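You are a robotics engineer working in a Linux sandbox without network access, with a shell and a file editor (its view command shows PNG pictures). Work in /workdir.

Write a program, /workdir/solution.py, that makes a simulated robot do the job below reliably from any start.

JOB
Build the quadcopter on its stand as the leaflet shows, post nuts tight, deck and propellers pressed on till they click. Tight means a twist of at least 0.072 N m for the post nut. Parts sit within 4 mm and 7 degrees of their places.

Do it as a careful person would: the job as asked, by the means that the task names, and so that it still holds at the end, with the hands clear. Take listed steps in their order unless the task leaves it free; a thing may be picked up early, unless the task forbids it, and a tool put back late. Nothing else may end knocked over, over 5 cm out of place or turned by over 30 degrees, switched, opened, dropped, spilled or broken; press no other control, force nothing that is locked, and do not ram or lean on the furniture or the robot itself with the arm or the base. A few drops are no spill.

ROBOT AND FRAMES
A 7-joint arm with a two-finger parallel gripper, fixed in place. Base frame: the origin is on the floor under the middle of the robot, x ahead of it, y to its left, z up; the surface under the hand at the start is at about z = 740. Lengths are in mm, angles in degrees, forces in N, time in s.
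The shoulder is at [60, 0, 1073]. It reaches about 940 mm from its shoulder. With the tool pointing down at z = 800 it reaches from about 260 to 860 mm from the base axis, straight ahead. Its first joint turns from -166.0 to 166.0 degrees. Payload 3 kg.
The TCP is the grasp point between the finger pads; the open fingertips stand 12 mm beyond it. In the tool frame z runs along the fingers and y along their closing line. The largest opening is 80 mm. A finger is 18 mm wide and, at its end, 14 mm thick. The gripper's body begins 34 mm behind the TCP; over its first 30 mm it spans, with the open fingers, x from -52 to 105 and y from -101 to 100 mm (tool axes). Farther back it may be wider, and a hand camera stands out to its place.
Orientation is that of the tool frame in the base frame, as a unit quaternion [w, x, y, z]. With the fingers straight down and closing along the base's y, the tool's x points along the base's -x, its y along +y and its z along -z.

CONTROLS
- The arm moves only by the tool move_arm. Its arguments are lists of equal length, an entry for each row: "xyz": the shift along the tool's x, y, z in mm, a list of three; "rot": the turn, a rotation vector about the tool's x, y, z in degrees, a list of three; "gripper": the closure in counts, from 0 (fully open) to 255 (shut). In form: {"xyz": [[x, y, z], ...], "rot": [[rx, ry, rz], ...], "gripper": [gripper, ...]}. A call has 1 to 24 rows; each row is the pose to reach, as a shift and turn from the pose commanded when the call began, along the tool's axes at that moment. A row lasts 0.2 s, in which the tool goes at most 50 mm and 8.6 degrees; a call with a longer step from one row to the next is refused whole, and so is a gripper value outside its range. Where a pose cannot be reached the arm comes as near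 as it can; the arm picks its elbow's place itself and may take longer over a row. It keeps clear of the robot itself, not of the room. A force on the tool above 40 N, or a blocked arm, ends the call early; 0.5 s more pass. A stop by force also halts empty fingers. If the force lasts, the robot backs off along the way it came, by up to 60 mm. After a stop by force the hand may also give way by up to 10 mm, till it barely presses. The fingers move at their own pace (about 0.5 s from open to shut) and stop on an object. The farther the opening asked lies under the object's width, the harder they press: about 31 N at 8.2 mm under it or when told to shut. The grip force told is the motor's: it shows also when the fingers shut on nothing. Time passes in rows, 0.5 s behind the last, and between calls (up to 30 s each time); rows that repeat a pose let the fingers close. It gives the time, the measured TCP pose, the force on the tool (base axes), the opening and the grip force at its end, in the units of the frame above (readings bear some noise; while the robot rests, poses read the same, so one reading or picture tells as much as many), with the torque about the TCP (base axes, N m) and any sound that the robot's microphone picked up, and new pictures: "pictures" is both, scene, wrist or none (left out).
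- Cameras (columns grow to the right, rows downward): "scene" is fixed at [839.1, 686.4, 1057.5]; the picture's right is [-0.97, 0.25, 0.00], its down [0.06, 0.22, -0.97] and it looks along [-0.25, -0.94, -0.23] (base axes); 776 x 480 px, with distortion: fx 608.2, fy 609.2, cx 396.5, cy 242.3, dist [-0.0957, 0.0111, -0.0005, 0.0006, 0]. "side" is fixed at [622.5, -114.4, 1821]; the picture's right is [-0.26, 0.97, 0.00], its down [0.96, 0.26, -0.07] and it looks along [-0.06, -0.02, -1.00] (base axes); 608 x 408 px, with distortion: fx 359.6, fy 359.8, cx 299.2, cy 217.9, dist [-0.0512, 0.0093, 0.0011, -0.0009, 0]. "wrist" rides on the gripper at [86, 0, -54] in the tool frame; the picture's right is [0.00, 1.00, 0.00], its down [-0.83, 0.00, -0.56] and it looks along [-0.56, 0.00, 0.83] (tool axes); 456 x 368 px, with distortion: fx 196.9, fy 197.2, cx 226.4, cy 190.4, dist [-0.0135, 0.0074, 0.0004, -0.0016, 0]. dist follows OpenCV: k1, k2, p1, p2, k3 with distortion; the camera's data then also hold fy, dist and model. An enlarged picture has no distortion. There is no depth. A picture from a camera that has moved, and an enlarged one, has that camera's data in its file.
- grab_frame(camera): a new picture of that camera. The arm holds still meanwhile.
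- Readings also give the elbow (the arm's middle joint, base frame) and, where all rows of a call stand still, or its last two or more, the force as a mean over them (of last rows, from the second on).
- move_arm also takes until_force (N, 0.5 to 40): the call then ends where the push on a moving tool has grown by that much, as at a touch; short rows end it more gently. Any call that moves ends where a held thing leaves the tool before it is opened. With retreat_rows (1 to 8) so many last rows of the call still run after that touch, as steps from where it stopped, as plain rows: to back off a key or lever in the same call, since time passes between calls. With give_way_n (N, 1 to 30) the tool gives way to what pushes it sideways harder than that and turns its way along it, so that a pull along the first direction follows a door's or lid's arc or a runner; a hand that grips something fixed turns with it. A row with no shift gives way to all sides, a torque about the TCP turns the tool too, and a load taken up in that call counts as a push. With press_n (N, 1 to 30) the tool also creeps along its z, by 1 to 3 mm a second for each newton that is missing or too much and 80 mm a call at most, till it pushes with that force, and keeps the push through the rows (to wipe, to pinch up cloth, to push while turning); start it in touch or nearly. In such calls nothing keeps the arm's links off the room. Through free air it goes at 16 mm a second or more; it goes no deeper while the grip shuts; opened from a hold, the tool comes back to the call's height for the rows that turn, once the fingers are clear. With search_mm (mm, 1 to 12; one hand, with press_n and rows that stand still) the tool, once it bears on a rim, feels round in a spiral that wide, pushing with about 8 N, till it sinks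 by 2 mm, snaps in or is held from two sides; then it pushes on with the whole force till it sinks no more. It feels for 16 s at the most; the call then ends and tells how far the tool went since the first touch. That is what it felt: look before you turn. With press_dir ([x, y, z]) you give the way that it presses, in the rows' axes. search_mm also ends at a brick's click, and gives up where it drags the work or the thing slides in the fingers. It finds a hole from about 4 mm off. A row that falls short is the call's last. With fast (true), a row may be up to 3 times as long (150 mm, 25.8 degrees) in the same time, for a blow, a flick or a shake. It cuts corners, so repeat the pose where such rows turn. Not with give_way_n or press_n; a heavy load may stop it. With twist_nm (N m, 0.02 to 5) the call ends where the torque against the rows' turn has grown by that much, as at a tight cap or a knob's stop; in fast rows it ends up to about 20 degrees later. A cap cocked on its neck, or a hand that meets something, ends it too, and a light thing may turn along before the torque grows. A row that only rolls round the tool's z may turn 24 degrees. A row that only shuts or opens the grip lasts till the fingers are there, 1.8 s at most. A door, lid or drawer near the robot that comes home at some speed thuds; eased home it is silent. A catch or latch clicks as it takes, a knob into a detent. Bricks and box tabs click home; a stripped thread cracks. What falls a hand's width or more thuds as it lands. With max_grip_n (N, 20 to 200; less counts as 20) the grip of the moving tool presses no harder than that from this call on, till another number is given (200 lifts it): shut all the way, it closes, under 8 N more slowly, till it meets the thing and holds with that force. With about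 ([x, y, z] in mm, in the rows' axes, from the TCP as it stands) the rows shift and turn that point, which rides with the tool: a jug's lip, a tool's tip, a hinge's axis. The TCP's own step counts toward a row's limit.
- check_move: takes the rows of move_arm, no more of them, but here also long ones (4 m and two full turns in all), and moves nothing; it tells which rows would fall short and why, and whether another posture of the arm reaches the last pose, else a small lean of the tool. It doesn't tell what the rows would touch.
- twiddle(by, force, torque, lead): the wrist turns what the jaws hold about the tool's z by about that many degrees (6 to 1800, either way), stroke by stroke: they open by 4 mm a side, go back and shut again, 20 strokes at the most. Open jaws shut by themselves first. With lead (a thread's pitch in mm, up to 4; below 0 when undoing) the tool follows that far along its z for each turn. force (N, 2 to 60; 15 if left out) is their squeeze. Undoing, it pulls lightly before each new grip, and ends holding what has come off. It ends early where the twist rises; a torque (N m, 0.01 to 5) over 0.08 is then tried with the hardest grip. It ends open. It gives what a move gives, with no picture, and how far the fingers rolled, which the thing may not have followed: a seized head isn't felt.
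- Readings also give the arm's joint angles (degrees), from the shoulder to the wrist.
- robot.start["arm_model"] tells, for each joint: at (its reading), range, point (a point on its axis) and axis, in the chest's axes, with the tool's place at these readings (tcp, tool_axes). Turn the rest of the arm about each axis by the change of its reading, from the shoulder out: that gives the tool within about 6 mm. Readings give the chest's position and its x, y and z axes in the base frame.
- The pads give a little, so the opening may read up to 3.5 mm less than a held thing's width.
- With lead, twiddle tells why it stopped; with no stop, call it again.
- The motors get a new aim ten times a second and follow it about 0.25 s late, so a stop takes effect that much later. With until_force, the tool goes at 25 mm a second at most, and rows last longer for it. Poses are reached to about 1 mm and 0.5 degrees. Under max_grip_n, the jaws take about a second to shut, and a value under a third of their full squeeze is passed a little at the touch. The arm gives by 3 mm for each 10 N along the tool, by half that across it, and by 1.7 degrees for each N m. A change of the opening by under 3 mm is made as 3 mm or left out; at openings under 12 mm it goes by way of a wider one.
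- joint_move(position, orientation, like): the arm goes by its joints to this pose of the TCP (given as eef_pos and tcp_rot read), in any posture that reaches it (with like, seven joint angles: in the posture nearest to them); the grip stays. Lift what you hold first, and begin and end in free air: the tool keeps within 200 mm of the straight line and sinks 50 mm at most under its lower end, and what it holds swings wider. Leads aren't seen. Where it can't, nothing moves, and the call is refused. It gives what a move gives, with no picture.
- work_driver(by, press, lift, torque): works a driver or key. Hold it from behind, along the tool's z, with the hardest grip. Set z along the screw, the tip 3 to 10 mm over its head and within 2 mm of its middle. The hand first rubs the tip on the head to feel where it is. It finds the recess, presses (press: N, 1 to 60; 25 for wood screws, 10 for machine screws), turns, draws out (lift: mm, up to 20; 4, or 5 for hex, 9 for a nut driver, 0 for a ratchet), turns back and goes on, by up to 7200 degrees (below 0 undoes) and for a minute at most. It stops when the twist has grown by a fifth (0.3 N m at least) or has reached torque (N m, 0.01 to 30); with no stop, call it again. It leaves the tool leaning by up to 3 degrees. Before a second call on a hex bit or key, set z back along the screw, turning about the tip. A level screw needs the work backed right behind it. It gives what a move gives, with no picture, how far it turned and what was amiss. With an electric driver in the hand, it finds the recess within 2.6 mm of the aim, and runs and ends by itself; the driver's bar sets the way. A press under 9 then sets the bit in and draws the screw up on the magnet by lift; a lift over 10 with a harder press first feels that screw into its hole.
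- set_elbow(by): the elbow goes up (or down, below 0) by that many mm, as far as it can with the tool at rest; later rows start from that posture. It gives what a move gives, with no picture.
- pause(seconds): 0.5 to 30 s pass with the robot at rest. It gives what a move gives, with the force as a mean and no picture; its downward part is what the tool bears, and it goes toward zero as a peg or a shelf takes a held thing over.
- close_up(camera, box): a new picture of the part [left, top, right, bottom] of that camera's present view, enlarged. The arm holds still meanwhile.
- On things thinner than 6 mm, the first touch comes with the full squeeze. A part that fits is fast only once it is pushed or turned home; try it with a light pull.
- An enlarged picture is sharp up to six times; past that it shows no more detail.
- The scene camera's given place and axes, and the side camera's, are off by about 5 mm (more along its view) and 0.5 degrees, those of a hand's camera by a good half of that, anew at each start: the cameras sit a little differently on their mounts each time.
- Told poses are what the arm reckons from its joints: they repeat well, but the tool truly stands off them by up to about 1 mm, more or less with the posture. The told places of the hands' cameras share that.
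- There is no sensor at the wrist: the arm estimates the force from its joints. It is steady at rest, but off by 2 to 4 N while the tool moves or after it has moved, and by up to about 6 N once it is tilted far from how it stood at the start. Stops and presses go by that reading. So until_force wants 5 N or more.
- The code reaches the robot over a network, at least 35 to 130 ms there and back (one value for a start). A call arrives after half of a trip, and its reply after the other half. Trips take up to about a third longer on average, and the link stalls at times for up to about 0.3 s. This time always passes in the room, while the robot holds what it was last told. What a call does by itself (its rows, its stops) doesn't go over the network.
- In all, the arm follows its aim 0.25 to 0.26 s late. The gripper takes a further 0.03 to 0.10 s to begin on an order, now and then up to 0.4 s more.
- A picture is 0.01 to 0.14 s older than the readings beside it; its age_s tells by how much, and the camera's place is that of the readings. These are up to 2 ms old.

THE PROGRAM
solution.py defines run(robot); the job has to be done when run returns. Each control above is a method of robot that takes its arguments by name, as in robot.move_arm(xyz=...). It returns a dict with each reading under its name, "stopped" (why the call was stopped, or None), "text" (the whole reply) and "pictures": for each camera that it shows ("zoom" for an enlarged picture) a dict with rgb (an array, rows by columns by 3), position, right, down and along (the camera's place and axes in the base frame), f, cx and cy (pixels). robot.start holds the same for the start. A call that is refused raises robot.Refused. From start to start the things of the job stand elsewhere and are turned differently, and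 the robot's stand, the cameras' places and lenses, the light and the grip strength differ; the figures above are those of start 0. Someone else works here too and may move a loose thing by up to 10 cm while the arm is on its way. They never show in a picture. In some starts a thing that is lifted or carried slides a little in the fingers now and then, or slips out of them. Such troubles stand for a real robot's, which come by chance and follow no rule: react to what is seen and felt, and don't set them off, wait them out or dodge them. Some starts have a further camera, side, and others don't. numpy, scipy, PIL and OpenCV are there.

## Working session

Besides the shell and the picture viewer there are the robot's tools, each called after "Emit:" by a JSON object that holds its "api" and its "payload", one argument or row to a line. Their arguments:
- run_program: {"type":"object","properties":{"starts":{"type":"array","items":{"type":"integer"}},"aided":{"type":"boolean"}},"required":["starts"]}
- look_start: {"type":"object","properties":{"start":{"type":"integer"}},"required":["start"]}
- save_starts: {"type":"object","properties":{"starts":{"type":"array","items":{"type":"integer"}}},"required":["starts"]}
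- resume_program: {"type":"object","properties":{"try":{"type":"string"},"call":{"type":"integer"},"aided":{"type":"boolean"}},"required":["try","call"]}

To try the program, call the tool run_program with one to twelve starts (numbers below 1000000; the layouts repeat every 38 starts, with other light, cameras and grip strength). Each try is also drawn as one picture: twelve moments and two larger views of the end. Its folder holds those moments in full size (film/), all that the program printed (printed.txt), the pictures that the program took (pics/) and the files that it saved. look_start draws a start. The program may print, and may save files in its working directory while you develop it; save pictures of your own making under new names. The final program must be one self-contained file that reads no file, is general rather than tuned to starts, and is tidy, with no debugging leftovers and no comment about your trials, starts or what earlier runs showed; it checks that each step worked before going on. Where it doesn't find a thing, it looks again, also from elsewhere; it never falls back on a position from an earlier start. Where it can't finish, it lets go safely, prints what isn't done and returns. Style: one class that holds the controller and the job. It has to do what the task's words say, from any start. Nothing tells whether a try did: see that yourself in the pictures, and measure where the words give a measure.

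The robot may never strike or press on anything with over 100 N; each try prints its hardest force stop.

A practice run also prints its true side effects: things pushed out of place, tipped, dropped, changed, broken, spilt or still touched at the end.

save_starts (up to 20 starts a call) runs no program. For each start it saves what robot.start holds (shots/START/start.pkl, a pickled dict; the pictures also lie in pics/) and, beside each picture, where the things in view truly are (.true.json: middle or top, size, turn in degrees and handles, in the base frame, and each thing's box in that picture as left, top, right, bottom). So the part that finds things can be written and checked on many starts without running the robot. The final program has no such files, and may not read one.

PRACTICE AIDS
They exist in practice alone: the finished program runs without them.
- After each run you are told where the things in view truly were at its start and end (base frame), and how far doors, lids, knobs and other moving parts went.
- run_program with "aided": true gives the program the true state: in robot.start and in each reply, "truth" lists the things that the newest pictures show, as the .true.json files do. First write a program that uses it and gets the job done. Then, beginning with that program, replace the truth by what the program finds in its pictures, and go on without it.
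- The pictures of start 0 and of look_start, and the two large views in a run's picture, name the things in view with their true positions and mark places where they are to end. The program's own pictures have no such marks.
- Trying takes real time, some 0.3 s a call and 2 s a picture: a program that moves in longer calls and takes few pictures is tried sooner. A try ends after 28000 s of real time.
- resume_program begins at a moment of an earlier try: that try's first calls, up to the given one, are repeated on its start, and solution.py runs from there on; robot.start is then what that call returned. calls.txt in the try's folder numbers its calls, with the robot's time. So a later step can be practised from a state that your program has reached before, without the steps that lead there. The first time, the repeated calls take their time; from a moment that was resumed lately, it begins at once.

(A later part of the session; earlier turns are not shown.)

```bash
cd /workdir; for s in 113 111; do echo "== $s"; grep -nE "DROP|SETBACK|search|grasp|DRAG|set down" runs/028_start$s/log.txt | cut -c1-140 > /tmp/l.txt; n=$(grep -n "== DROP" /tmp/l.txt | tail -1 | cut -d: -f1); sed -n "$n,\$p" /tmp/l.txt | head -36; tail -3 runs/028_start$s/printed.txt | cut -c1-160; done
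```

```text
== 113
162:[597 t891] == DROP nut [69.53 81.93]
163:[601 t900] SETBACK DROPPED nut
165:[612 t914]   search nut 135 shown 0.9 up [-0.54 -0.84 -0.01] 3s TRUE [ 0.2 -0.1 -0.8] tilt 90
166:[621 t931]   search nut 29 shown 0.77 up [-0.39 -0.92 -0.04] 4s TRUE [-0.  -0.4 -1.4] tilt 90
169:[630 t948]   search nut 135 shown 0.8 up [ 0.62  0.78 -0.02] 3s TRUE [ 0.5 -0.  -1.3] tilt 90
170:[639 t965]   search nut 29 shown 0.81 up [ 0.83  0.55 -0.  ] 4s TRUE [-0.4 -0.2 -0.6] tilt 90
173:[639 t965] DRAG lying nut [55.37 88.83  7.65] yaw 163.9 tilt 0.1 tool [49.51 90.5  35.14] yaw 148.9 tilt 0.1
177:[654 t1000] SETBACK the fingers have no room at the lying nut
179:[664 t1016]   search nut 135 shown 0.9 up [0.79 0.62 0.01] 3s TRUE [ 0.4 -0.5 -1.1] tilt 90
180:[673 t1032]   search nut 29 shown 0.85 up [ 1.   -0.01 -0.  ] 4s TRUE [-0.3 -0.1 -1.3] tilt 90
183:[673 t1032] SETBACK the fingers have no room at the lying nut
187:[710 t1083]   search nut 135 shown 0.86 up [ 0.36  0.93 -0.01] 3s TRUE [ 0.1 -0.5 -1.2] tilt 90
188:[719 t1099]   search nut 29 shown 0.87 up [0.84 0.54 0.01] 4s TRUE [-0.6  0.2 -1.1] tilt 90
191:[719 t1099] SETBACK the fingers have no room at the lying nut
193:[729 t1118]   search nut 135 shown 0.82 up [-0.1   0.99 -0.03] 3s TRUE [ 0.4 -0.4 -1.4] tilt 90
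194:[738 t1134]   search nut 29 shown 0.8 up [0.84 0.55 0.02] 4s TRUE [-0.4  0.1 -0.9] tilt 90
197:[738 t1134] SETBACK the fingers have no room at the lying nut
199:[748 t1152]   search nut 135 shown 0.85 up [-0.79  0.61 -0.01] 3s TRUE [ 0.5 -0.4 -1.6] tilt 90
200:[757 t1168]   search nut 29 shown 0.79 up [0.82 0.58 0.03] 3s TRUE [-0.5  0.2 -0.9] tilt 90
203:[757 t1168] SETBACK the fingers have no room at the lying nut
207:[794 t1220]   search nut 135 shown 0.82 up [-0.18  0.98 -0.03] 3s TRUE [ 0.2 -0.4 -1.6] tilt 90
208:[803 t1238]   search nut 29 shown 0.81 up [-0.94  0.34 -0.  ] 4s TRUE [-0.6  0.  -1.2] tilt 90
211:[803 t1238] SETBACK the fingers have no room at the lying nut
213:[813 t1256]   search nut 135 shown 0.82 up [-0.34  0.94 -0.02] 4s TRUE [ 0.4 -0.5 -1.4] tilt 90
214:[822 t1273]   search nut 29 shown 0.88 up [-0.34  0.94  0.  ] 4s TRUE [-0.6  0.1 -1.1] tilt 90
217:[822 t1273] SETBACK the fingers have no room at the lying nut
Giving up: the nut could not be fitted
Not fitted: 4 x nut, 1 x camera, 1 x autopilot, 1 x deck, 1 x battery, 2 x white propeller, 2 x orange propeller
4 drops
== 111
558:[1961 t3657] == DROP white propeller [-47.48  60.54]
559:[1964 t3663] SETBACK DROPPED white propeller
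561:[1975 t3680]   search white propeller 135 shown 0.89 up [ 0.   -0.04  1.  ] 5s 
562:[1984 t3698]   search white propeller 76 shown 0.91 up [-0.   -0.01  1.  ] 4s 
565:[1993 t3716]   search white propeller 135 shown 0.93 up [0.   0.02 1.  ] 5s 
566:[2002 t3734]   search white propeller 76 shown 0.9 up [ 0.   -0.02  1.  ] 5s 
569:[2002 t3734] SETBACK the fingers have no room at the white propeller
571:[2012 t3754]   search white propeller 135 shown 0.92 up [-0.    0.02  1.  ] 5s 
572:[2021 t3772]   search white propeller 76 shown 0.9 up [-0.   -0.02  1.  ] 5s 
575:[2021 t3772] SETBACK the fingers have no room at the white propeller
579:[2057 t3827]   search white propeller 135 shown 0.92 up [-0.   -0.02  1.  ] 5s 
580:[2066 t3845]   search white propeller 76 shown 0.92 up [ 0.   -0.03  1.  ] 5s 
583:[2066 t3845] SETBACK the fingers have no room at the white propeller
585:[2076 t3866]   search white propeller 135 shown 0.95 up [-0.   -0.03  1.  ] 5s 
586:[2085 t3884]   search white propeller 76 shown 0.91 up [-0.    0.03  1.  ] 5s 
589:[2085 t3884] SETBACK the fingers have no room at the white propeller
591:[2095 t3904]   search white propeller 135 shown 0.94 up [-0.   -0.03  1.  ] 4s 
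592:[2104 t3922]   search white propeller 76 shown 0.92 up [-0.    0.02  1.  ] 5s 
595:[2104 t3922] SETBACK the fingers have no room at the white propeller
599:[2140 t3976]   search white propeller 135 shown 0.93 up [-0.   -0.03  1.  ] 5s 
600:[2149 t3994]   search white propeller 76 shown 0.93 up [-0.    0.03  1.  ] 5s 
603:[2149 t3994] SETBACK the fingers have no room at the white propeller
605:[2159 t4014]   search white propeller 135 shown 0.95 up [-0.   -0.03  1.  ] 5s 
606:[2168 t4033]   search white propeller 76 shown 0.92 up [-0.    0.03  1.  ] 4s 
609:[2168 t4033] SETBACK the fingers have no room at the white propeller
Giving up: the white propeller could not be fitted
Not fitted: 1 x white propeller, 2 x orange propeller
9 drops
```

```bash
cd /workdir; for s in 119 114 116; do echo "== $s"; grep -nE "DROP|SETBACK|search|grasp|DRAG|set down" runs/028_start$s/log.txt | cut -c1-140 > /tmp/l.txt; n=$(grep -n "== DROP" /tmp/l.txt | tail -1 | cut -d: -f1); sed -n "$n,\$p" /tmp/l.txt | head -22; tail -3 runs/028_start$s/printed.txt | cut -c1-160; done
```

```text
== 119
560:[1865 t3255] == DROP orange propeller [ 45.87 -96.73]
562:[1871 t3264] SETBACK DROPPED orange propeller
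564:[1882 t3281]   search orange propeller 135 shown 0.97 up [-0.09 -0.04 -1.  ] 5s 
565:[1891 t3299]   search orange propeller 76 shown 0.86 up [-0.09 -0.02 -1.  ] 5s 
568:[1900 t3320]   search orange propeller 135 shown 0.9 up [-0.09  0.04  1.  ] 5s 
569:[1909 t3338]   search orange propeller 76 shown 0.92 up [-0.09 -0.04 -1.  ] 5s 
572:[1909 t3338] DRAG orange propeller [ -16.59 -127.95   13.34] yaw 58.8 tilt 5.5 tool [ -16.07 -127.54   27.87] yaw -46.2 tilt 0.1
575:[1926 t3388]   search orange propeller 135 shown 0.92 up [ 0.08 -0.03  1.  ] 5s 
576:[1935 t3406]   search orange propeller 76 shown 0.91 up [-0.08 -0.02 -1.  ] 5s 
579:[1935 t3406] DRAG orange propeller [ -17.57 -130.74   13.43] yaw 59.1 tilt 4.6 tool [ -17.19 -130.31   27.95] yaw -75.9 tilt 0.1
583:[1953 t3449]   search orange propeller 135 shown 0.91 up [-0.07  0.03  1.  ] 5s 
584:[1962 t3466]   search orange propeller 76 shown 0.9 up [-0.07 -0.02 -1.  ] 5s 
587:[1962 t3466] DRAG orange propeller [ -19.18 -131.7    13.2 ] yaw 58.5 tilt 4.2 tool [ -18.82 -131.31   27.21] yaw -31.5 tilt 0.1
591:[1979 t3506]   search orange propeller 135 shown 0.92 up [-0.07  0.03  1.  ] 4s 
592:[1988 t3523]   search orange propeller 76 shown 0.86 up [-0.07  0.02  1.  ] 4s 
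595:[1988 t3523] grasp orange propeller grip [-1.45 -1.05 16.89] yaw 36 lean 30 w 14 o 24.000000000000227
600:[2008 t3560] set down orange propeller [  96. -196.    0.] yaw -104.3 tilt 0.1
602:[2014 t3566] grasp orange propeller grip [-0.  0. 14.] yaw -0 lean 0 w 14 o 24.000000000000114
615:[2050 t3604]   push 8 {'search_mm': 2.5} from [ 0.16  1.19  8.98  0.03 -0.01  0.01]
625:[2071 t3639]   push 8 {'search_mm': 2.5} from [-0.04  0.24  8.88  0.07 -0.04 -0.26]
628:[2074 t3658] SETBACK the orange propeller does not go into its seat
632:[2081 t3671] set down orange propeller [  96. -196.    0.] yaw -44.0 tilt 0.1
Giving up: the orange propeller could not be fitted
Not fitted: 1 x orange propeller
7 drops
== 114
412:[1459 t2840] == DROP autopilot [-84.37  72.93]
413:[1462 t2850] SETBACK DROPPED autopilot
415:[1473 t2866]   search autopilot 135 shown 0.85 up [ 0.   -0.01 -1.  ] 4s TRUE [ 0.2 -0.1 -0.1] tilt 180
416:[1482 t2883]   search autopilot 50 shown 0.87 up [-0. -0. -1.] 5s TRUE [0.5 0.1 0.1] tilt 180
419:[1491 t2903]   search autopilot 135 shown 0.85 up [ 0.   -0.01 -1.  ] 5s TRUE [ 0.1 -0.1 -0.7] tilt 180
420:[1500 t2920]   search autopilot 50 shown 0.87 up [ 0. -0. -1.] 5s TRUE [ 0.5 -0.  -0.3] tilt 180
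423:[1500 t2920] grasp autopilot grip [-0.   0.  -8.5] yaw 180 lean 0 w 53.8 o 63.80000000000018
428:[1522 t2962] set down autopilot [ 128. -196.    0.] yaw -26.0 tilt 0.1
429:[1531 t2976]   search autopilot 135 shown 0.79 up [ 0.05  0.01 -1.  ] 5s TRUE [-1.7 -0.  -0.5] tilt 180
430:[1540 t2995]   search autopilot 50 shown 0.9 up [ 0.  0. -1.] 5s TRUE [ 0.6 -0.8 -0.2] tilt 180
433:[1540 t2995] grasp autopilot grip [ 3.36  0.   -8.06] yaw -0 lean 15 w 53.8 o 63.80000000000018
438:[1563 t3039] set down autopilot [ 128. -324.    0.] yaw -116.6 tilt 0.1
439:[1573 t3056]   search autopilot 135 shown 0.81 up [ 0.02  0.01 -1.  ] 5s TRUE [ 0.2 -0.4 -0.7] tilt 180
440:[1582 t3075]   search autopilot 50 shown 0.77 up [-0.    0.01 -1.  ] 5s TRUE [-0.3  0.1 -0.3] tilt 180
443:[1582 t3075] grasp autopilot grip [ 0.    3.36 -8.06] yaw 90 lean 15 w 53.8 o 63.80000000000008
448:[1605 t3116] set down autopilot [  16. -356.    0.] yaw -106.6 tilt 0.1
449:[1614 t3131]   search autopilot 135 shown 0.82 up [ 0.01  0.   -1.  ] 5s TRUE [ 0.7  0.1 -0.7] tilt 180
450:[1623 t3149]   search autopilot 50 shown 0.88 up [-0. -0. -1.] 5s TRUE [-0.3 -0.5 -0.2] tilt 180
453:[1623 t3149] grasp autopilot grip [ 3.36  0.   -8.06] yaw -0 lean 15 w 53.8 o 63.80000000000041
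458:[1645 t3188] set down autopilot [ -64. -164.    0.] yaw -16.6 tilt 0.1
459:[1655 t3203]   search autopilot 135 shown 0.79 up [ 0.  0. -1.] 5s TRUE [-0.3 -0.3 -0.7] tilt 180
460:[1664 t3221]   search autopilot 50 shown 0.89 up [ 0. -0. -1.] 5s TRUE [0.1 0.4 0. ] tilt 180
Giving up: the autopilot could not be fitted
Not fitted: 1 x autopilot, 1 x deck, 1 x battery, 2 x white propeller, 2 x orange propeller
8 drops
== 116
19:[100 t141] == DROP plate [ 64.08 105.15]
20:[105 t152] SETBACK DROPPED plate
22:[116 t168]   search plate 135 shown 0.85 up [ 0.   -0.01 -1.  ] 7s TRUE [-0.6 -0.  -0.7] tilt 180
23:[125 t189]   search plate 81 shown 0.84 up [ 0.  0. -1.] 7s TRUE [ 0.4  0.3 -0.6] tilt 180
26:[134 t211]   search plate 135 shown 0.91 up [-0.   -0.03 -1.  ] 7s TRUE [-0.8  0.4 -0.7] tilt 180
27:[143 t231]   search plate 81 shown 0.93 up [-0. -0. -1.] 7s TRUE [ 0.5  0.4 -0.5] tilt 180
30:[143 t231] grasp plate grip [-9.19  0.   -5.19] yaw -0 lean 45 w 55.8 o 65.8000000000001
35:[166 t279] set down plate [ -48. -356.    0.] yaw 178.0 tilt 0.1
36:[175 t293]   search plate 135 shown 0.91 up [-0. -0. -1.] 8s TRUE [-0.1 -0.1 -0.8] tilt 180
37:[184 t314]   search plate 81 shown 0.93 up [-0.    0.01 -1.  ] 8s TRUE [ 0.2 -0.3 -0.6] tilt 180
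40:[184 t314] grasp plate grip [-27.54   0.     0.46] yaw -0 lean 45 w 55.8 o 65.80000000000018
45:[208 t362] set down plate [ 128. -196.    0.] yaw 55.2 tilt 0.1
46:[217 t375]   search plate 135 shown 0.94 up [-0.18 -0.17 -0.97] 8s TRUE [ 0.7 -0.8 -0.9] tilt 166
47:[226 t397]   search plate 81 shown 0.84 up [ 0.17  0.17 -0.97] 8s TRUE [-1.  -0.3 -0.6] tilt 166
50:[226 t397] grasp plate grip [27.54 -0.    0.46] yaw 180 lean 45 w 55.8 o 65.80000000000013
55:[249 t449] set down plate [  80. -196.    0.] yaw 155.5 tilt 0.1
56:[258 t462]   search plate 135 shown 0.91 up [-0.01 -0.02 -1.  ] 7s TRUE [-0.8  0.1 -0.9] tilt 180
57:[267 t482]   search plate 81 shown 0.87 up [-0.  0. -1.] 7s TRUE [-0.3  0.4 -0.6] tilt 180
60:[267 t482] grasp plate grip [-3.54  0.    0.46] yaw -0 lean 45 w 55.8 o 65.80000000000007
65:[292 t532] set down plate [112. 300.   0.] yaw -88.2 tilt 0.1
66:[301 t545]   search plate 135 shown 0.91 up [-0.   -0.01 -1.  ] 6s TRUE [-0.9  0.2 -1. ] tilt 180
68:[301 t545] SETBACK no place to look from
Giving up: the plate could not be fitted
Not fitted: 1 x plate, 2 x red arm, 2 x black arm, 1 x power board, 4 x nut, 1 x camera, 1 x autopilot, 1 x deck, 1 x battery, 2 x white propeller, 2 x orange p
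1 drops
```

```bash
cd /workdir; cat /tmp/t20.py | head -40; dev/py /tmp/t20.py 2>&1 | cut -c1-170 | head -60
```

```text
import glob,re
n=0
for f in sorted(glob.glob('/workdir/runs/0[12]*/log.txt')):
    run=f.split('/')[3]
    if run<'017': continue
    L=open(f).read().split('\n'); n+=1
    for i,l in enumerate(L):
        if 'SETBACK' in l and 'slipped' in l:
            kind=re.search(r'the (.*) slipped',l)[1]
            stop=next((x for x in L[max(0,i-3):i][::-1] if 'STOP' in x),'')
            at=re.search(r'at \[(.*?)\]',stop); at=[round(float(v)) for v in at[1].split()] if at else None
            g=next(x for x in L[:i][::-1] if '] grasp' in x); tg=int(re.search(r' t(\d+)',g)[1]); hl=[x for x in L[L.index(g):i] if ' held ' in x and 'STOP' not in x]
            th=int(re.search(r' t(\d+)',hl[0])[1]) if hl else None
            nx=next((x for x in L[i:] if '] locate' in x),'')
            m=re.search(r'locate (.*?) \[(.*?)\] yaw (\S+) tilt (\S+) moved (\S+) fits \d+ shown (\S+)',nx)
            print(run[:3],run[9:],kind,at,'dt',int(re.search(r' t(\d+)',l)[1])-th if th else None,'looks',len(hl),'->',(m[1][:5],[round(float(v)) for v in m[2].split()],'tilt',m[4],'mv',m[5],'sh',m[6]) if m else None)
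print(n,'runs')
017 1 nut [131, -180, 66] dt 4 looks 1 -> ('lying', [129, -170, 0], 'tilt', '0.0', 'mv', '23.1', 'sh', '0.77')
017 1 orange propeller [117, -87, 172] dt 7 looks 1 -> ('white', [-141, 190, 0], 'tilt', '0.0', 'mv', '0.7', 'sh', '0.95')
017 1 white propeller [-141, 188, 61] dt 3 looks 1 -> ('white', [-140, 191, 0], 'tilt', '0.0', 'mv', '1.7', 'sh', '0.95')
017 12 plate [-62, -215, 55] dt 3 looks 1 -> ('plate', [-64, -217, 7], 'tilt', '5.3', 'mv', '6.0', 'sh', '0.85')
017 13 lying nut None dt 7 looks 1 -> ('lying', [29, -193, -1], 'tilt', '0.0', 'mv', '4.9', 'sh', '0.84')
018 24 plate [-74, -66, 76] dt 7 looks 1 -> ('plate', [-126, -75, 4], 'tilt', '9.0', 'mv', '54.3', 'sh', '0.89')
018 24 plate [-32, -180, 56] dt 4 looks 1 -> ('plate', [-30, -179, 0], 'tilt', '0.0', 'mv', '2.4', 'sh', '0.88')
018 52 red arm [147, -174, 58] dt 3 looks 1 -> ('red a', [39, -255, 1], 'tilt', '0.2', 'mv', '1.5', 'sh', '0.87')
020 43 red arm [114, -68, 69] dt 5 looks 1 -> ('red a', [45, -155, 1], 'tilt', '0.0', 'mv', '2.5', 'sh', '0.87')
020 44 autopilot [-55, 203, 74] dt 5 looks 1 -> ('autop', [-57, 214, 6], 'tilt', '10.8', 'mv', '13.0', 'sh', '0.88')
020 45 red arm [-68, -341, 110] dt 4 looks 1 -> ('red a', [-121, -344, 0], 'tilt', '0.1', 'mv', '0.0', 'sh', '0.07')
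024 27 battery [-133, 248, 69] dt 3 looks 1 -> ('batte', [-132, 246, 0], 'tilt', '0.4', 'mv', '2.6', 'sh', '1.00')
024 50 orange propeller [49, 263, 68] dt 5 looks 1 -> ('orang', [57, 267, -1], 'tilt', '0.0', 'mv', '9.2', 'sh', '0.94')
024 53 battery [-209, 331, 110] dt 5 looks 1 -> ('batte', [-209, 331, 0], 'tilt', '0.1', 'mv', '0.5', 'sh', '0.93')
024 56 plate [-8, -102, 68] dt 6 looks 1 -> ('plate', [-6, -110, 7], 'tilt', '5.5', 'mv', '11.0', 'sh', '0.81')
024 56 red arm [23, -63, 91] dt 6 looks 1 -> ('red a', [27, -93, 0], 'tilt', '0.1', 'mv', '31.6', 'sh', '0.42')
024 56 red arm [13, -275, 60] dt 3 looks 1 -> ('red a', [27, -88, 11], 'tilt', '11.3', 'mv', '1.1', 'sh', '0.88')
024 56 battery [-182, 275, 69] dt 3 looks 1 -> ('batte', [-181, 272, -1], 'tilt', '0.1', 'mv', '3.4', 'sh', '1.00')
024 57 plate [-162, -150, 69] dt 5 looks 1 -> ('plate', [-162, -151, 0], 'tilt', '0.1', 'mv', '2.2', 'sh', '0.83')
026 62 plate [-127, -128, 65] dt 5 looks 1 -> ('plate', [-132, -144, 0], 'tilt', '0.7', 'mv', '17.1', 'sh', '0.80')
026 62 plate [-102, -100, 80] dt 7 looks 1 -> ('plate', [-134, -100, 4], 'tilt', '5.7', 'mv', '33.2', 'sh', '0.87')
026 62 black arm [-63, -135, 87] dt 6 looks 1 -> ('black', [-49, -121, 0], 'tilt', '0.2', 'mv', '19.7', 'sh', '0.31')
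026 64 plate [-212, -272, 57] dt 3 looks 1 -> ('plate', [-212, -279, 0], 'tilt', '0.0', 'mv', '4.6', 'sh', '0.83')
026 79 plate [-42, -92, 76] dt 7 looks 1 -> ('plate', [-42, -114, 6], 'tilt', '6.1', 'mv', '23.2', 'sh', '0.92')
026 79 black arm [140, -242, 51] dt 11 looks 2 -> ('black', [88, -245, 0], 'tilt', '0.1', 'mv', '1.0', 'sh', '0.86')
026 79 nut [44, -197, 57] dt 15 looks 2 -> ('lying', [31, -211, -1], 'tilt', '0.1', 'mv', '30.2', 'sh', '0.82')
026 79 lying nut [44, -191, 59] dt 6 looks 1 -> ('lying', [58, -195, 0], 'tilt', '0.1', 'mv', '11.6', 'sh', '0.89')
026 83 lying nut [-121, 15, 52] dt 3 looks 1 -> ('lying', [-113, 11, -1], 'tilt', '0.1', 'mv', '1.7', 'sh', '0.94')
026 84 red arm [41, -42, 97] dt 7 looks 1 -> ('red a', [28, -34, 0], 'tilt', '0.2', 'mv', '14.9', 'sh', '0.32')
026 86 nut [-61, -161, 62] dt 8 looks 1 -> ('lying', [-39, -161, -1], 'tilt', '0.2', 'mv', '30.3', 'sh', '0.83')
026 93 battery [-222, 242, 141] dt 5 looks 1 -> ('batte', [-227, 252, 0], 'tilt', '0.1', 'mv', '11.9', 'sh', '0.91')
027 100 red arm [147, -158, 60] dt 2 looks 1 -> ('red a', [147, -146, 1], 'tilt', '0.3', 'mv', '11.1', 'sh', '0.89')
027 104 plate [-91, -95, 75] dt 8 looks 1 -> ('plate', [-113, -109, 12], 'tilt', '19.6', 'mv', '30.9', 'sh', '0.84')
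027 107 black arm [-36, -12, 89] dt 4 looks 1 -> ('black', [-5, -49, 32], 'tilt', '38.5', 'mv', '53.1', 'sh', '0.73')
028 111 autopilot [-46, 139, 93] dt 6 looks 1 -> ('autop', [-54, 148, 6], 'tilt', '10.7', 'mv', '12.7', 'sh', '0.92')
028 114 plate [-210, -297, 64] dt 4 looks 1 -> ('plate', [-228, -299, -1], 'tilt', '0.1', 'mv', '3.9', 'sh', '0.87')
028 115 plate [-94, -44, 72] dt 5 looks 1 -> ('plate', [-128, -16, 4], 'tilt', '7.7', 'mv', '46.6', 'sh', '0.83')
028 115 black arm [-43, -185, 59] dt 3 looks 1 -> ('black', [-46, -179, 0], 'tilt', '0.2', 'mv', '7.3', 'sh', '0.80')
028 115 battery [-180, 306, 67] dt 4 looks 1 -> ('batte', [-192, 304, -2], 'tilt', '0.2', 'mv', '22.0', 'sh', '0.99')
028 115 battery [-165, 166, 97] dt 5 looks 1 -> ('batte', [-183, 200, 12], 'tilt', '89.6', 'mv', '43.5', 'sh', '0.79')
028 115 white propeller [64, -196, 62] dt 4 looks 1 -> ('white', [62, -197, 0], 'tilt', '0.2', 'mv', '1.7', 'sh', '0.88')
028 117 nut [159, -276, 59] dt 3 looks 1 -> ('nut', [159, -277, -1], 'tilt', '0.0', 'mv', '0.6', 'sh', '0.94')
028 118 red arm [165, -333, 76] dt 6 looks 1 -> ('red a', [150, -271, 0], 'tilt', '0.0', 'mv', '10.2', 'sh', '0.82')
028 118 lying nut [-17, -196, 51] dt 11 looks 2 -> ('lying', [17, -188, -1], 'tilt', '0.0', 'mv', '39.9', 'sh', '0.93')
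84 runs
```

```bash
cd /workdir; cat dev/p1.py
```

```text
"""Builds the quadcopter on its stand, step by step as the leaflet shows.

The hand camera finds the parts by colour and measures them by fitting the edges of
simple solid models to enlarged pictures. Lengths are in mm, angles in degrees.
"""
import contextlib
import itertools

import cv2
import numpy as np
from scipy.ndimage import binary_opening
from scipy.spatial import ConvexHull, cKDTree
from scipy.spatial.transform import Rotation


# ---------------------------------------------------------------- poses

def pose(x=0.0, y=0.0, z=0.0, yaw=0.0, pitch=0.0, roll=0.0):
    """A 4 x 4 pose from a place and three turns."""
    T = np.eye(4)
    T[:3, :3] = Rotation.from_euler("ZYX", [yaw, pitch, roll], degrees=True).as_matrix()
    T[:3, 3] = x, y, z
    return T


def nudge(step):
    """A pose from a shift and a rotation vector."""
    T = np.eye(4)
    T[:3, :3] = cv2.Rodrigues(np.radians(np.asarray(step[3:6], float)))[0]
    T[:3, 3] = step[:3]
    return T


def poses_of(turns, places):
    """Many poses at once, from their rotations and places."""
    poses = np.tile(np.eye(4), (len(places), 1, 1))
    poses[:, :3, :3], poses[:, :3, 3] = turns.as_matrix(), places
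    return poses


def jolted(poses, points, size, copies, random):
    """Poses of some points, followed by copies in which those are moved at random by up to about a size."""
    count, spread = copies * len(poses), np.sqrt(points.var(0).sum() - points.var(0))
    sizes = size * random.normal(size=(count, 6)) * random.random((count, 6))
    turns, pivots = Rotation.from_rotvec(1.5 * sizes[:, 3:] / spread), random.choice(points, count)
    steps = poses_of(turns, sizes[:, :3] + pivots - turns.apply(pivots))
    return np.vstack([poses, np.tile(poses, (copies, 1, 1)) @ steps])


def step_of(T):
    """The shift and rotation vector of a pose."""
    return np.r_[T[:3, 3], Rotation.from_matrix(T[:3, :3]).as_rotvec(degrees=True)]


def raised(T, height):
    return pose(z=height) @ T


def apply(T, points):
    return np.asarray(points, float) @ T[:3, :3].T + T[:3, 3]


def yaw_of(T):
    """The heading of a pose, read from its y axis."""
    return np.degrees(np.arctan2(-T[0, 1], T[1, 1]))


def slant_of(direction):
    """The angle between a direction and the vertical."""
    return np.degrees(np.arctan2(np.hypot(direction[0], direction[1]), abs(direction[2])))


def levelling(up):
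    """The lean of the tool, as far as the table allows it, that brings a direction in its axes nearest to upright."""
    return np.clip(np.degrees(np.arctan2(up[0], -up[2])), -24, 35)


def wrap(angle):
    return (angle + 180.0) % 360.0 - 180.0


def project(view, points):
    """Pixels of points that are given in the camera's axes."""
    return points[..., :2] / np.maximum(points[..., 2:], 1.0) * view["f"] + view["centre"]


inv, norm = np.linalg.inv, np.linalg.norm


# ---------------------------------------------------------------- shapes: lists of (corners, colour) of convex solids

def prism(outline, z0, z1, colour):
    return [(np.array([(x, y, z) for x, y in outline for z in (z0, z1)], float), colour)]


def box(x0, x1, y0, y1, z0, z1, colour):
    return prism([(x0, y0), (x1, y0), (x1, y1), (x0, y1)], z0, z1, colour)


def slab(half_x, half_y, z0, z1, colour, x=0.0, y=0.0):
    return box(x - half_x, x + half_x, y - half_y, y + half_y, z0, z1, colour)


def lathe(profile, colour, x=0.0, y=0.0):
    """A round solid from (radius, z) pairs."""
    turn = np.radians(np.arange(0, 360, 18))
    return [(np.array([(x + r * np.cos(a), y + r * np.sin(a), z) for r, z in profile for a in turn]), colour)]


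def disc(radius, z, colour, x=0.0, y=0.0):
    """A flat round mark, such as the mouth of a hole."""
    return lathe([(radius, z), (radius, z + 0.04)], colour, x, y)


def bar(section, half_length, colour):
    """A bar along y from its (x, z) section."""
    return [(np.array([(x, y, z) for x, z in section for y in (-half_length, half_length)], float), colour)]


def guide(gap, thickness, half_length, z0, z1, colour):
    """An upright wall at x = gap whose top flares outward."""
    far, knee = gap + thickness, z1 - 3.2
    return (bar([(gap, z0), (far, z0), (far, knee), (gap, knee)], half_length, colour)
            + bar([(gap, knee), (far, knee), (gap + 1.9 + min(thickness, 3), z1), (gap + 1.9, z1)],
                  half_length, colour))


def rounded(half_x, half_y, z0, z1, radius, colour, all_round=True):
    """A box with round upright edges, or with all edges round."""
    turn = np.radians(np.arange(0, 91, 22.5))
    points = []
    for lean in turn if all_round else [0.0]:
        r, drop = radius * np.cos(lean), radius * (1 - np.sin(lean)) * all_round
        points += [(sx * (half_x - radius + r * np.cos(a)), sy * (half_y - radius + r * np.sin(a)), z)
                   for a in turn for sx in (-1, 1) for sy in (-1, 1) for z in (z0 + drop, z1 - drop)]
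    return [(np.unique(np.round(points, 6), axis=0), colour)]


def moved(T, solids):
    return [(apply(T, points), colour) for points, colour in solids]


def around(yaws, solids):
    return [solid for yaw in yaws for solid in moved(pose(yaw=yaw), solids)]


ENDS, SIDES, QUARTERS = (0, 180), (90, 270), (0, 90, 180, 270)


def stand_shape():
    shape = slab(101.7, 101.7, 0, 7, "wood") + slab(57.8, 16.8, 7, 19, "wood")
    cradle = {colour: slab(11.7, 11.7, 7, 22, colour, x=113.2)
              + moved(pose(x=84), around(SIDES, guide(7.8, 3, 4.9, 7, 28.5, colour))) for colour in ("red", "grey")}
    shape += around((45, 315), cradle["red"]) + around((135, 225), cradle["grey"])
    shape += around(ENDS, guide(62.4, 3, 7.9, 7, 26, "wood"))
    return shape + around(ENDS, moved(pose(x=52), around(SIDES, guide(28.6, 3, 4.9, 7, 26, "wood"))))


def plate_shape():
    pocket = around(ENDS, guide(9.9, 1.9, 13.5, 3, 9, "teal")) + around(SIDES, guide(9.9, 1.9, 9.9, 3, 11.2, "teal"))
    return (rounded(61.85, 27.9, 0, 3, 5, "black", False) + moved(pose(x=48), pocket)
            + slab(8, 9.95, 3, 4.5, "green", x=-48.1) + slab(4, 4, 4.5, 5.1, "black", x=-48.1)
            + around(QUARTERS, lathe([(2.05, 3), (2.05, 18), (1.1, 19.2)], None, 20, 20)
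                     + lathe([(1.45, 3), (1.45, 6.8), (0.85, 7.8)], None, 10, 10)))


def arm_shape(colour):
    return (box(-49.3, 54.8, -6.95, 6.95, 0, 4.1, "black") + disc(1.95, 4.1, None, -44.1) + disc(2.35, 4.1, None, -29.9)
            + slab(7, 7.1, 0, 6.1, colour) + lathe([(14, 0), (14, 4.1)], "black", 54.9)
            + lathe([(13.6, 6), (13.6, 20.3), (12.35, 21.8)], colour, 54.9)
            + lathe([(1.95, 21.8), (1.95, 29.3), (1, 30.8)], None, 54.9))


def power_shape():
    return (slab(26.95, 26.95, 0, 2.9, "blue") + slab(9, 9, 2.9, 4.7, None)
            + around(QUARTERS, disc(4.3, 2.9, None, 20, 20) + disc(2.4, 2.9, None, 20, 20)))


def autopilot_shape():
    return (slab(26.9, 26.9, 0, 3, "green") + slab(7, 7, 3, 4, "black", x=-6) + box(-26, -19, -12, 12, 3, 6.1, "white")
            + prism([(25.2, 0), (12.8, 11.4), (12.8, -11.4)], 3, 3.04, "white")
            + box(3.8, 12.8, -4.2, 4.2, 3, 3.04, "white")
            + around(QUARTERS, lathe([(4.55, 3), (4.55, 6.75)], "black", 20, 20) + disc(2.4, 6.75, None, 20, 20)))


def deck_shape():
    end, side = (bar([(gap, 3.5), (gap + 3.15, 3.5), (gap + 3.15, top), (gap + 1.85, top), (gap, top - 3.5)],
                     half_length, "teal")
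                 for gap, half_length, top in ((30.3, 16.9, 11.7), (13.5, 30.8, 15.9)))
    return (slab(33.8, 25.95, 0, 3.5, "teal") + around(QUARTERS, disc(2.6, 3.5, None, 20, 20))
            + around(ENDS, end) + around(SIDES, side))


def nut_shape():
    return (lathe([(6.5, 0), (7, 0.5), (7, 15.4), (6.5, 15.9)], "brass") + moved(pose(roll=180), disc(2, 0, None))
            + lathe([(1.8, 15.9), (1.8, 26.8), (0.8, 28.1)], "steel"))


def camera_shape():
    return (rounded(9.55, 9.55, 0, 21.9, 1.5, "white")
            + moved(pose(z=14.4, pitch=90), lathe([(6.4, 9.5), (6.4, 17.5), (5.4, 18.5)], "black")))


def battery_shape():
    return rounded(29.7, 13.1, 0, 25.9, 2.5, "brass") + slab(25.9, 9.9, 25.9, 25.94, "label")


def propeller_shape(colour, hand):
    sections = [[(r, side * half, 6.1 + hand * side * half * twist + face) for side in (-1, 1) for face in (-0.4, 0.4)]
                for r, half, twist in [(6.5, 3.3, 0.45), (20, 6.1, 0.55), (35, 7.7, 0.42), (48, 6.9, 0.3),
                                       (57, 5.2, 0.22), (63.3, 1.8, 0.16)]]
    blade = [(np.array(a + b), colour) for a, b in zip(sections, sections[1:])]
    hub = lathe([(7, 0), (7, 11.4), (5.7, 13.6)], colour) + moved(pose(roll=180), disc(2.1, 0, None))
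    return hub + around(ENDS, blade)


def finger_shape(opening):
    """Both fingers and the body behind them, in the tool's axes."""
    finger = (bar([(0, -6), (14, -6), (14, 12), (0, 12)], 9, None)
              + bar([(7, -6), (14, -6), (26, -24), (26, -34), (15, -34), (15, -20)], 10.5, None))
    return around(SIDES, moved(pose(x=opening / 2), finger)) + slab(23, 102, -60, -33, None)


def pads_model():
    """The crisp edges of the black pads on the wide open fingers, in the tool's axes."""
    edges = edges_of(around(ENDS, box(-8.74, 8.74, 40, 49.39, -4.63, 10.6, None)), 0.5)
    x, y = edges["points"][:, 0], np.abs(edges["points"][:, 1])
    crisp = (y > 42) & ((x > 8.7) | (y < 46.5))
    return {**{key: values[crisp] for key, values in edges.items()}, "hulls": []}


def crossing(planes, points, rays, margin=0.0):
    """Where rays from points enter and leave a convex solid that is grown by a margin."""
    rate = rays @ planes[:, :3].T
    t = (margin - points @ planes[:, :3].T - planes[:, 3]) / np.where(np.abs(rate) < 1e-9, 1e-9, rate)
    return np.where(rate <= -1e-9, t, -1e9).max(1), np.where(rate > -1e-9, t, 1e9).min(1)


def planes_of(solids):
    return [np.unique(np.round(ConvexHull(points).equations, 5), axis=0) for points, _ in solids]


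def hidden(hulls, points, eye, margin):
    """Which points an eye cannot see behind some solids."""
    covered = np.zeros(len(points), bool)
    for planes in hulls:
        enter, leave = crossing(planes, points, eye - points, margin)
        covered |= np.maximum(enter, 0) < np.minimum(leave, 1)
    return covered


def edges_of(solids, spacing):
    """Points along the edges of a shape, with the edges' directions and their two faces. Flush seams are left out."""
    hulls, kept = planes_of(solids), []
    for points, colour in solids:
        hull, rows = ConvexHull(points), []
        mark = np.ptp(points, axis=0).min() < 0.1
        for i, (corners, neighbours) in enumerate(zip(hull.simplices, hull.neighbors)):
            for k, j in enumerate(neighbours):
                n1, n2 = hull.equations[i, :3], hull.equations[j, :3]
                a, b = points[np.delete(corners, k)]
                length = norm(b - a)
                if j < i or n1 @ n2 > 0.9999 or length < 0.2:
                    continue
                count = max(1, round(length / spacing))
                rows += [[*(a + t * (b - a)), *((b - a) / length), *n1, *n2, length / count / spacing / (1 + mark)]
                         for t in (np.arange(count) + 0.5) / count]
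        rows = np.array(rows)
        for planes, (other, shade) in zip(hulls, solids):
            for a, b in ((6, 9), (9, 6)) if other is not points and shade == colour else ():
                beyond = rows[:, :3] + 0.25 * rows[:, a:a + 3]
                under, over = ((beyond + lift * rows[:, b:b + 3]) @ planes[:, :3].T + planes[:, 3]
                               for lift in (-0.2, 0.3))
                rows = rows[(under.max(1) > 0) | (over.max(1) < 0)]
        kept.append(rows)
    rows = np.vstack(kept)
    return {"points": rows[:, :3], "along": rows[:, 3:6], "n1": rows[:, 6:9], "n2": rows[:, 9:12],
            "weight": rows[:, 12]}


def skin_of(solids, cell):
    """A shape from above, on a grid: its top points, their colours, and a ring of points just outside it."""
    corners = np.vstack([points for points, _ in solids])
    xs, ys = (np.arange(corners[:, k].min() - 4.5 * cell, corners[:, k].max() + 5 * cell, cell) for k in (0, 1))
    grid = np.array([(x, y, 0.0) for x in xs for y in ys])
    top, colours = np.full(len(grid), -1e9), np.full(len(grid), None)
    for planes, (_, colour) in zip(planes_of(solids), solids):
        enter, leave = crossing(planes, grid, np.array([[0.0, 0.0, 1.0]]))
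        over = (enter < leave) & (leave > top - 0.01)
        top[over], colours[over] = leave[over], colour
    inside = top > -1e9
    away = cv2.distanceTransform((~inside).reshape(len(xs), -1).astype(np.uint8), cv2.DIST_L2, 3).ravel()
    grid[:, 2] = np.where(inside, top, np.median(top[inside]))
    return grid[inside], colours[inside], grid[(away > 1.8) & (away < 3.2)]


def showing(model, eye):
    """The indices of the edge points that a model shows to an eye: its outline, and its creases in front."""
    front1, front2 = (np.sum(model[key] * (eye - model["points"]), axis=1) > 0 for key in ("n1", "n2"))
    crease = np.sum(model["n1"] * model["n2"], axis=1) < 0.87
    index = np.flatnonzero((front1 != front2) | (front1 & crease))
    return index[~hidden(model["hulls"], model["points"][index], eye, -0.12)]


def specks_of(solids, count=1200):
    """Random points on the coloured faces of a shape, with their normals and colours."""
    random, faces = np.random.default_rng(0), []
    for points, colour in solids:
        hull = ConvexHull(points)
        faces += [(face, plane[:3], colour) for face, plane in zip(points[hull.simplices], hull.equations) if colour]
    corners, normals, colours = (np.array(column) for column in zip(*faces))
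    areas = norm(np.cross(corners[:, 1] - corners[:, 0], corners[:, 2] - corners[:, 0]), axis=1)
    picks = random.choice(len(areas), count, p=areas / areas.sum())
    places = np.sum(random.dirichlet((1, 1, 1), count)[..., None] * corners[picks], axis=1)
    return places + 0.02 * normals[picks], normals[picks], colours[picks]


def aspects_of(model, count=80):
    """What a model shows along each of many lines of sight: points of its colours, their area, and edge points."""
    places, normals, colours = specks_of(model["solids"])
    colours, shades = np.unique(colours, return_inverse=True)
    heights, turns = np.linspace(-1, 1, 300), 2.4 * np.arange(300)
    sights = np.c_[np.c_[np.cos(turns), np.sin(turns)] * np.sqrt(1 - heights ** 2)[:, None], heights]
    evenly = lambda weights: np.searchsorted(np.cumsum(weights), (np.arange(count) + 0.5) / count * weights.sum())
    hulls, rows = planes_of(model["solids"]), []
    for sight in sights:
        area = np.maximum(-normals @ sight, 0) * ~hidden(hulls, places, -1e4 * sight, 0)
        edges = showing(model, -1e4 * sight)
        specks, edges = evenly(area), edges[evenly(model["weight"][edges])]
        rows.append((sight, area.sum(), shades[specks], places[specks], model["points"][edges], model["along"][edges]))
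    keys = "sight", "area", "shades", "specks", "edges", "along"
    return {"colours": colours, "skin": places[:150], **dict(zip(keys, map(np.array, zip(*rows))))}


def model_of(solids, spacing=1.5):
    """All that the vision and the tests for room need to know of a shape."""
    model = edges_of(solids, spacing)
    thick = [solid for solid in solids if np.ptp(solid[0], axis=0).min() > 0.1]
    cloud = np.vstack([skin_of(thick, 2 * spacing)[0], edges_of(thick, 1.5)["points"]])
    cloud = cloud[np.unique(np.floor(cloud / 2.25), axis=0, return_index=True)[1]]
    corners = np.vstack([points for points, _ in solids])
    return {**model, "solids": solids, "hulls": planes_of(thick), "cloud": cloud,
            "corners": corners, "middle": (corners.min(0) + corners.max(0)) / 2}


def pattern_of(solids, cell):
    """Points at which a shape shows its colours from above, and points beside it that should not show them."""
    points, colours, ring = skin_of(solids, cell)
    names = sorted({c for c in colours if c}, key=lambda name: -np.sum(colours == name))
    groups = {name: points[colours == name] for name in names}
    weights = np.array([len(group) for group in groups.values()]) ** 0.5
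    others = np.vstack([ring, points[colours != names[0]]])
    depth = norm(groups[names[0]][:, None, :2] - others[None, :, :2], axis=2).min(1)
    mixed = np.random.default_rng(0).permutation
    return {"groups": {name: mixed(group)[:70] for name, group in groups.items()}, "weights": weights / weights.sum(),
            "ring": mixed(ring)[:70], "anchor": groups[names[0]][depth.argmax()], "cell": cell,
            "middle": (points.min(0) + points.max(0)) / 2}


def span_of(image, least=300):
    """The convex outline of the large patches of a map, filled."""
    _, labels, stats, _ = cv2.connectedComponentsWithStats(image.astype(np.uint8))
    cells = np.argwhere(image & (stats[labels, cv2.CC_STAT_AREA] > least))[:, ::-1]
    span = np.zeros(image.shape, np.uint8)
    if len(cells):
        cv2.fillConvexPoly(span, cv2.convexHull(cells.astype(np.int32)), 1)
    return span > 0


def rectangle_of(image):
    """The rectangle from the first to the last well filled row and column of a map."""
    lines = [counts > 0.45 * counts.max() for counts in (image.sum(1), image.sum(0))]
    return np.outer(*[np.maximum.accumulate(line) & np.maximum.accumulate(line[::-1])[::-1] for line in lines])


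def grown(image, cells):
    """A map grown, or shrunk, by some cells."""
    change = cv2.dilate if cells > 0 else cv2.erode
    return change(image.astype(np.uint8), np.ones((2 * abs(cells) + 1,) * 2, np.uint8)) > 0


def grips(width, tips, xs=(0,), yaws=ENDS, leans=(0,)):
    """Ways to hold a part, as (tool pose in its axes, width). tips are heights of the fingers' lowest corner."""
    ways = []
    for lean, tip, x, yaw in itertools.product(leans, tips, xs, yaws):
        T = pose(yaw=yaw, pitch=lean) @ pose(pitch=180)
        T[:2, 3] = (x, 0) - apply(T, (np.clip(-0.3 * lean, -9, 9), 0, 12))[:2]
        T[2, 3] = tip - apply(T, (-9 * np.sign(lean), 0, 12))[2]
        ways.append((T, width))
    return ways


def askew(ways):
    """Grips turned to either side, and leaning a little more, about the spot that they hold."""
    for turn, lean, (grip, width) in itertools.product((12, -12, 24, -24, 36, -36), (0, 7), ways):
        spot = pose(*apply(grip, (np.clip(-18 * grip[2, 0], -9, 9), 0, 12)), yaw_of(grip))
        yield spot @ pose(yaw=turn, pitch=lean) @ inv(spot) @ grip, width


def rolled(ways):
    """Upright grips turned all the way round their closing line, and drawn back by steps."""
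    upright = [(grip, width) for grip, width in ways if slant_of(grip[:3, 2]) < 1]
    for back, turn, (grip, width) in itertools.product((0, 2, 4, 6, 8), range(0, 360, 15), upright):
        yield grip @ pose(z=5, pitch=turn) @ pose(z=-5 - back), width


def crosswise(ways):
    """Grips on a square, and the same ones on its other two sides."""
    return [(pose(yaw=turn) @ grip, width) for grip, width in ways for turn in (0, 90)]
```

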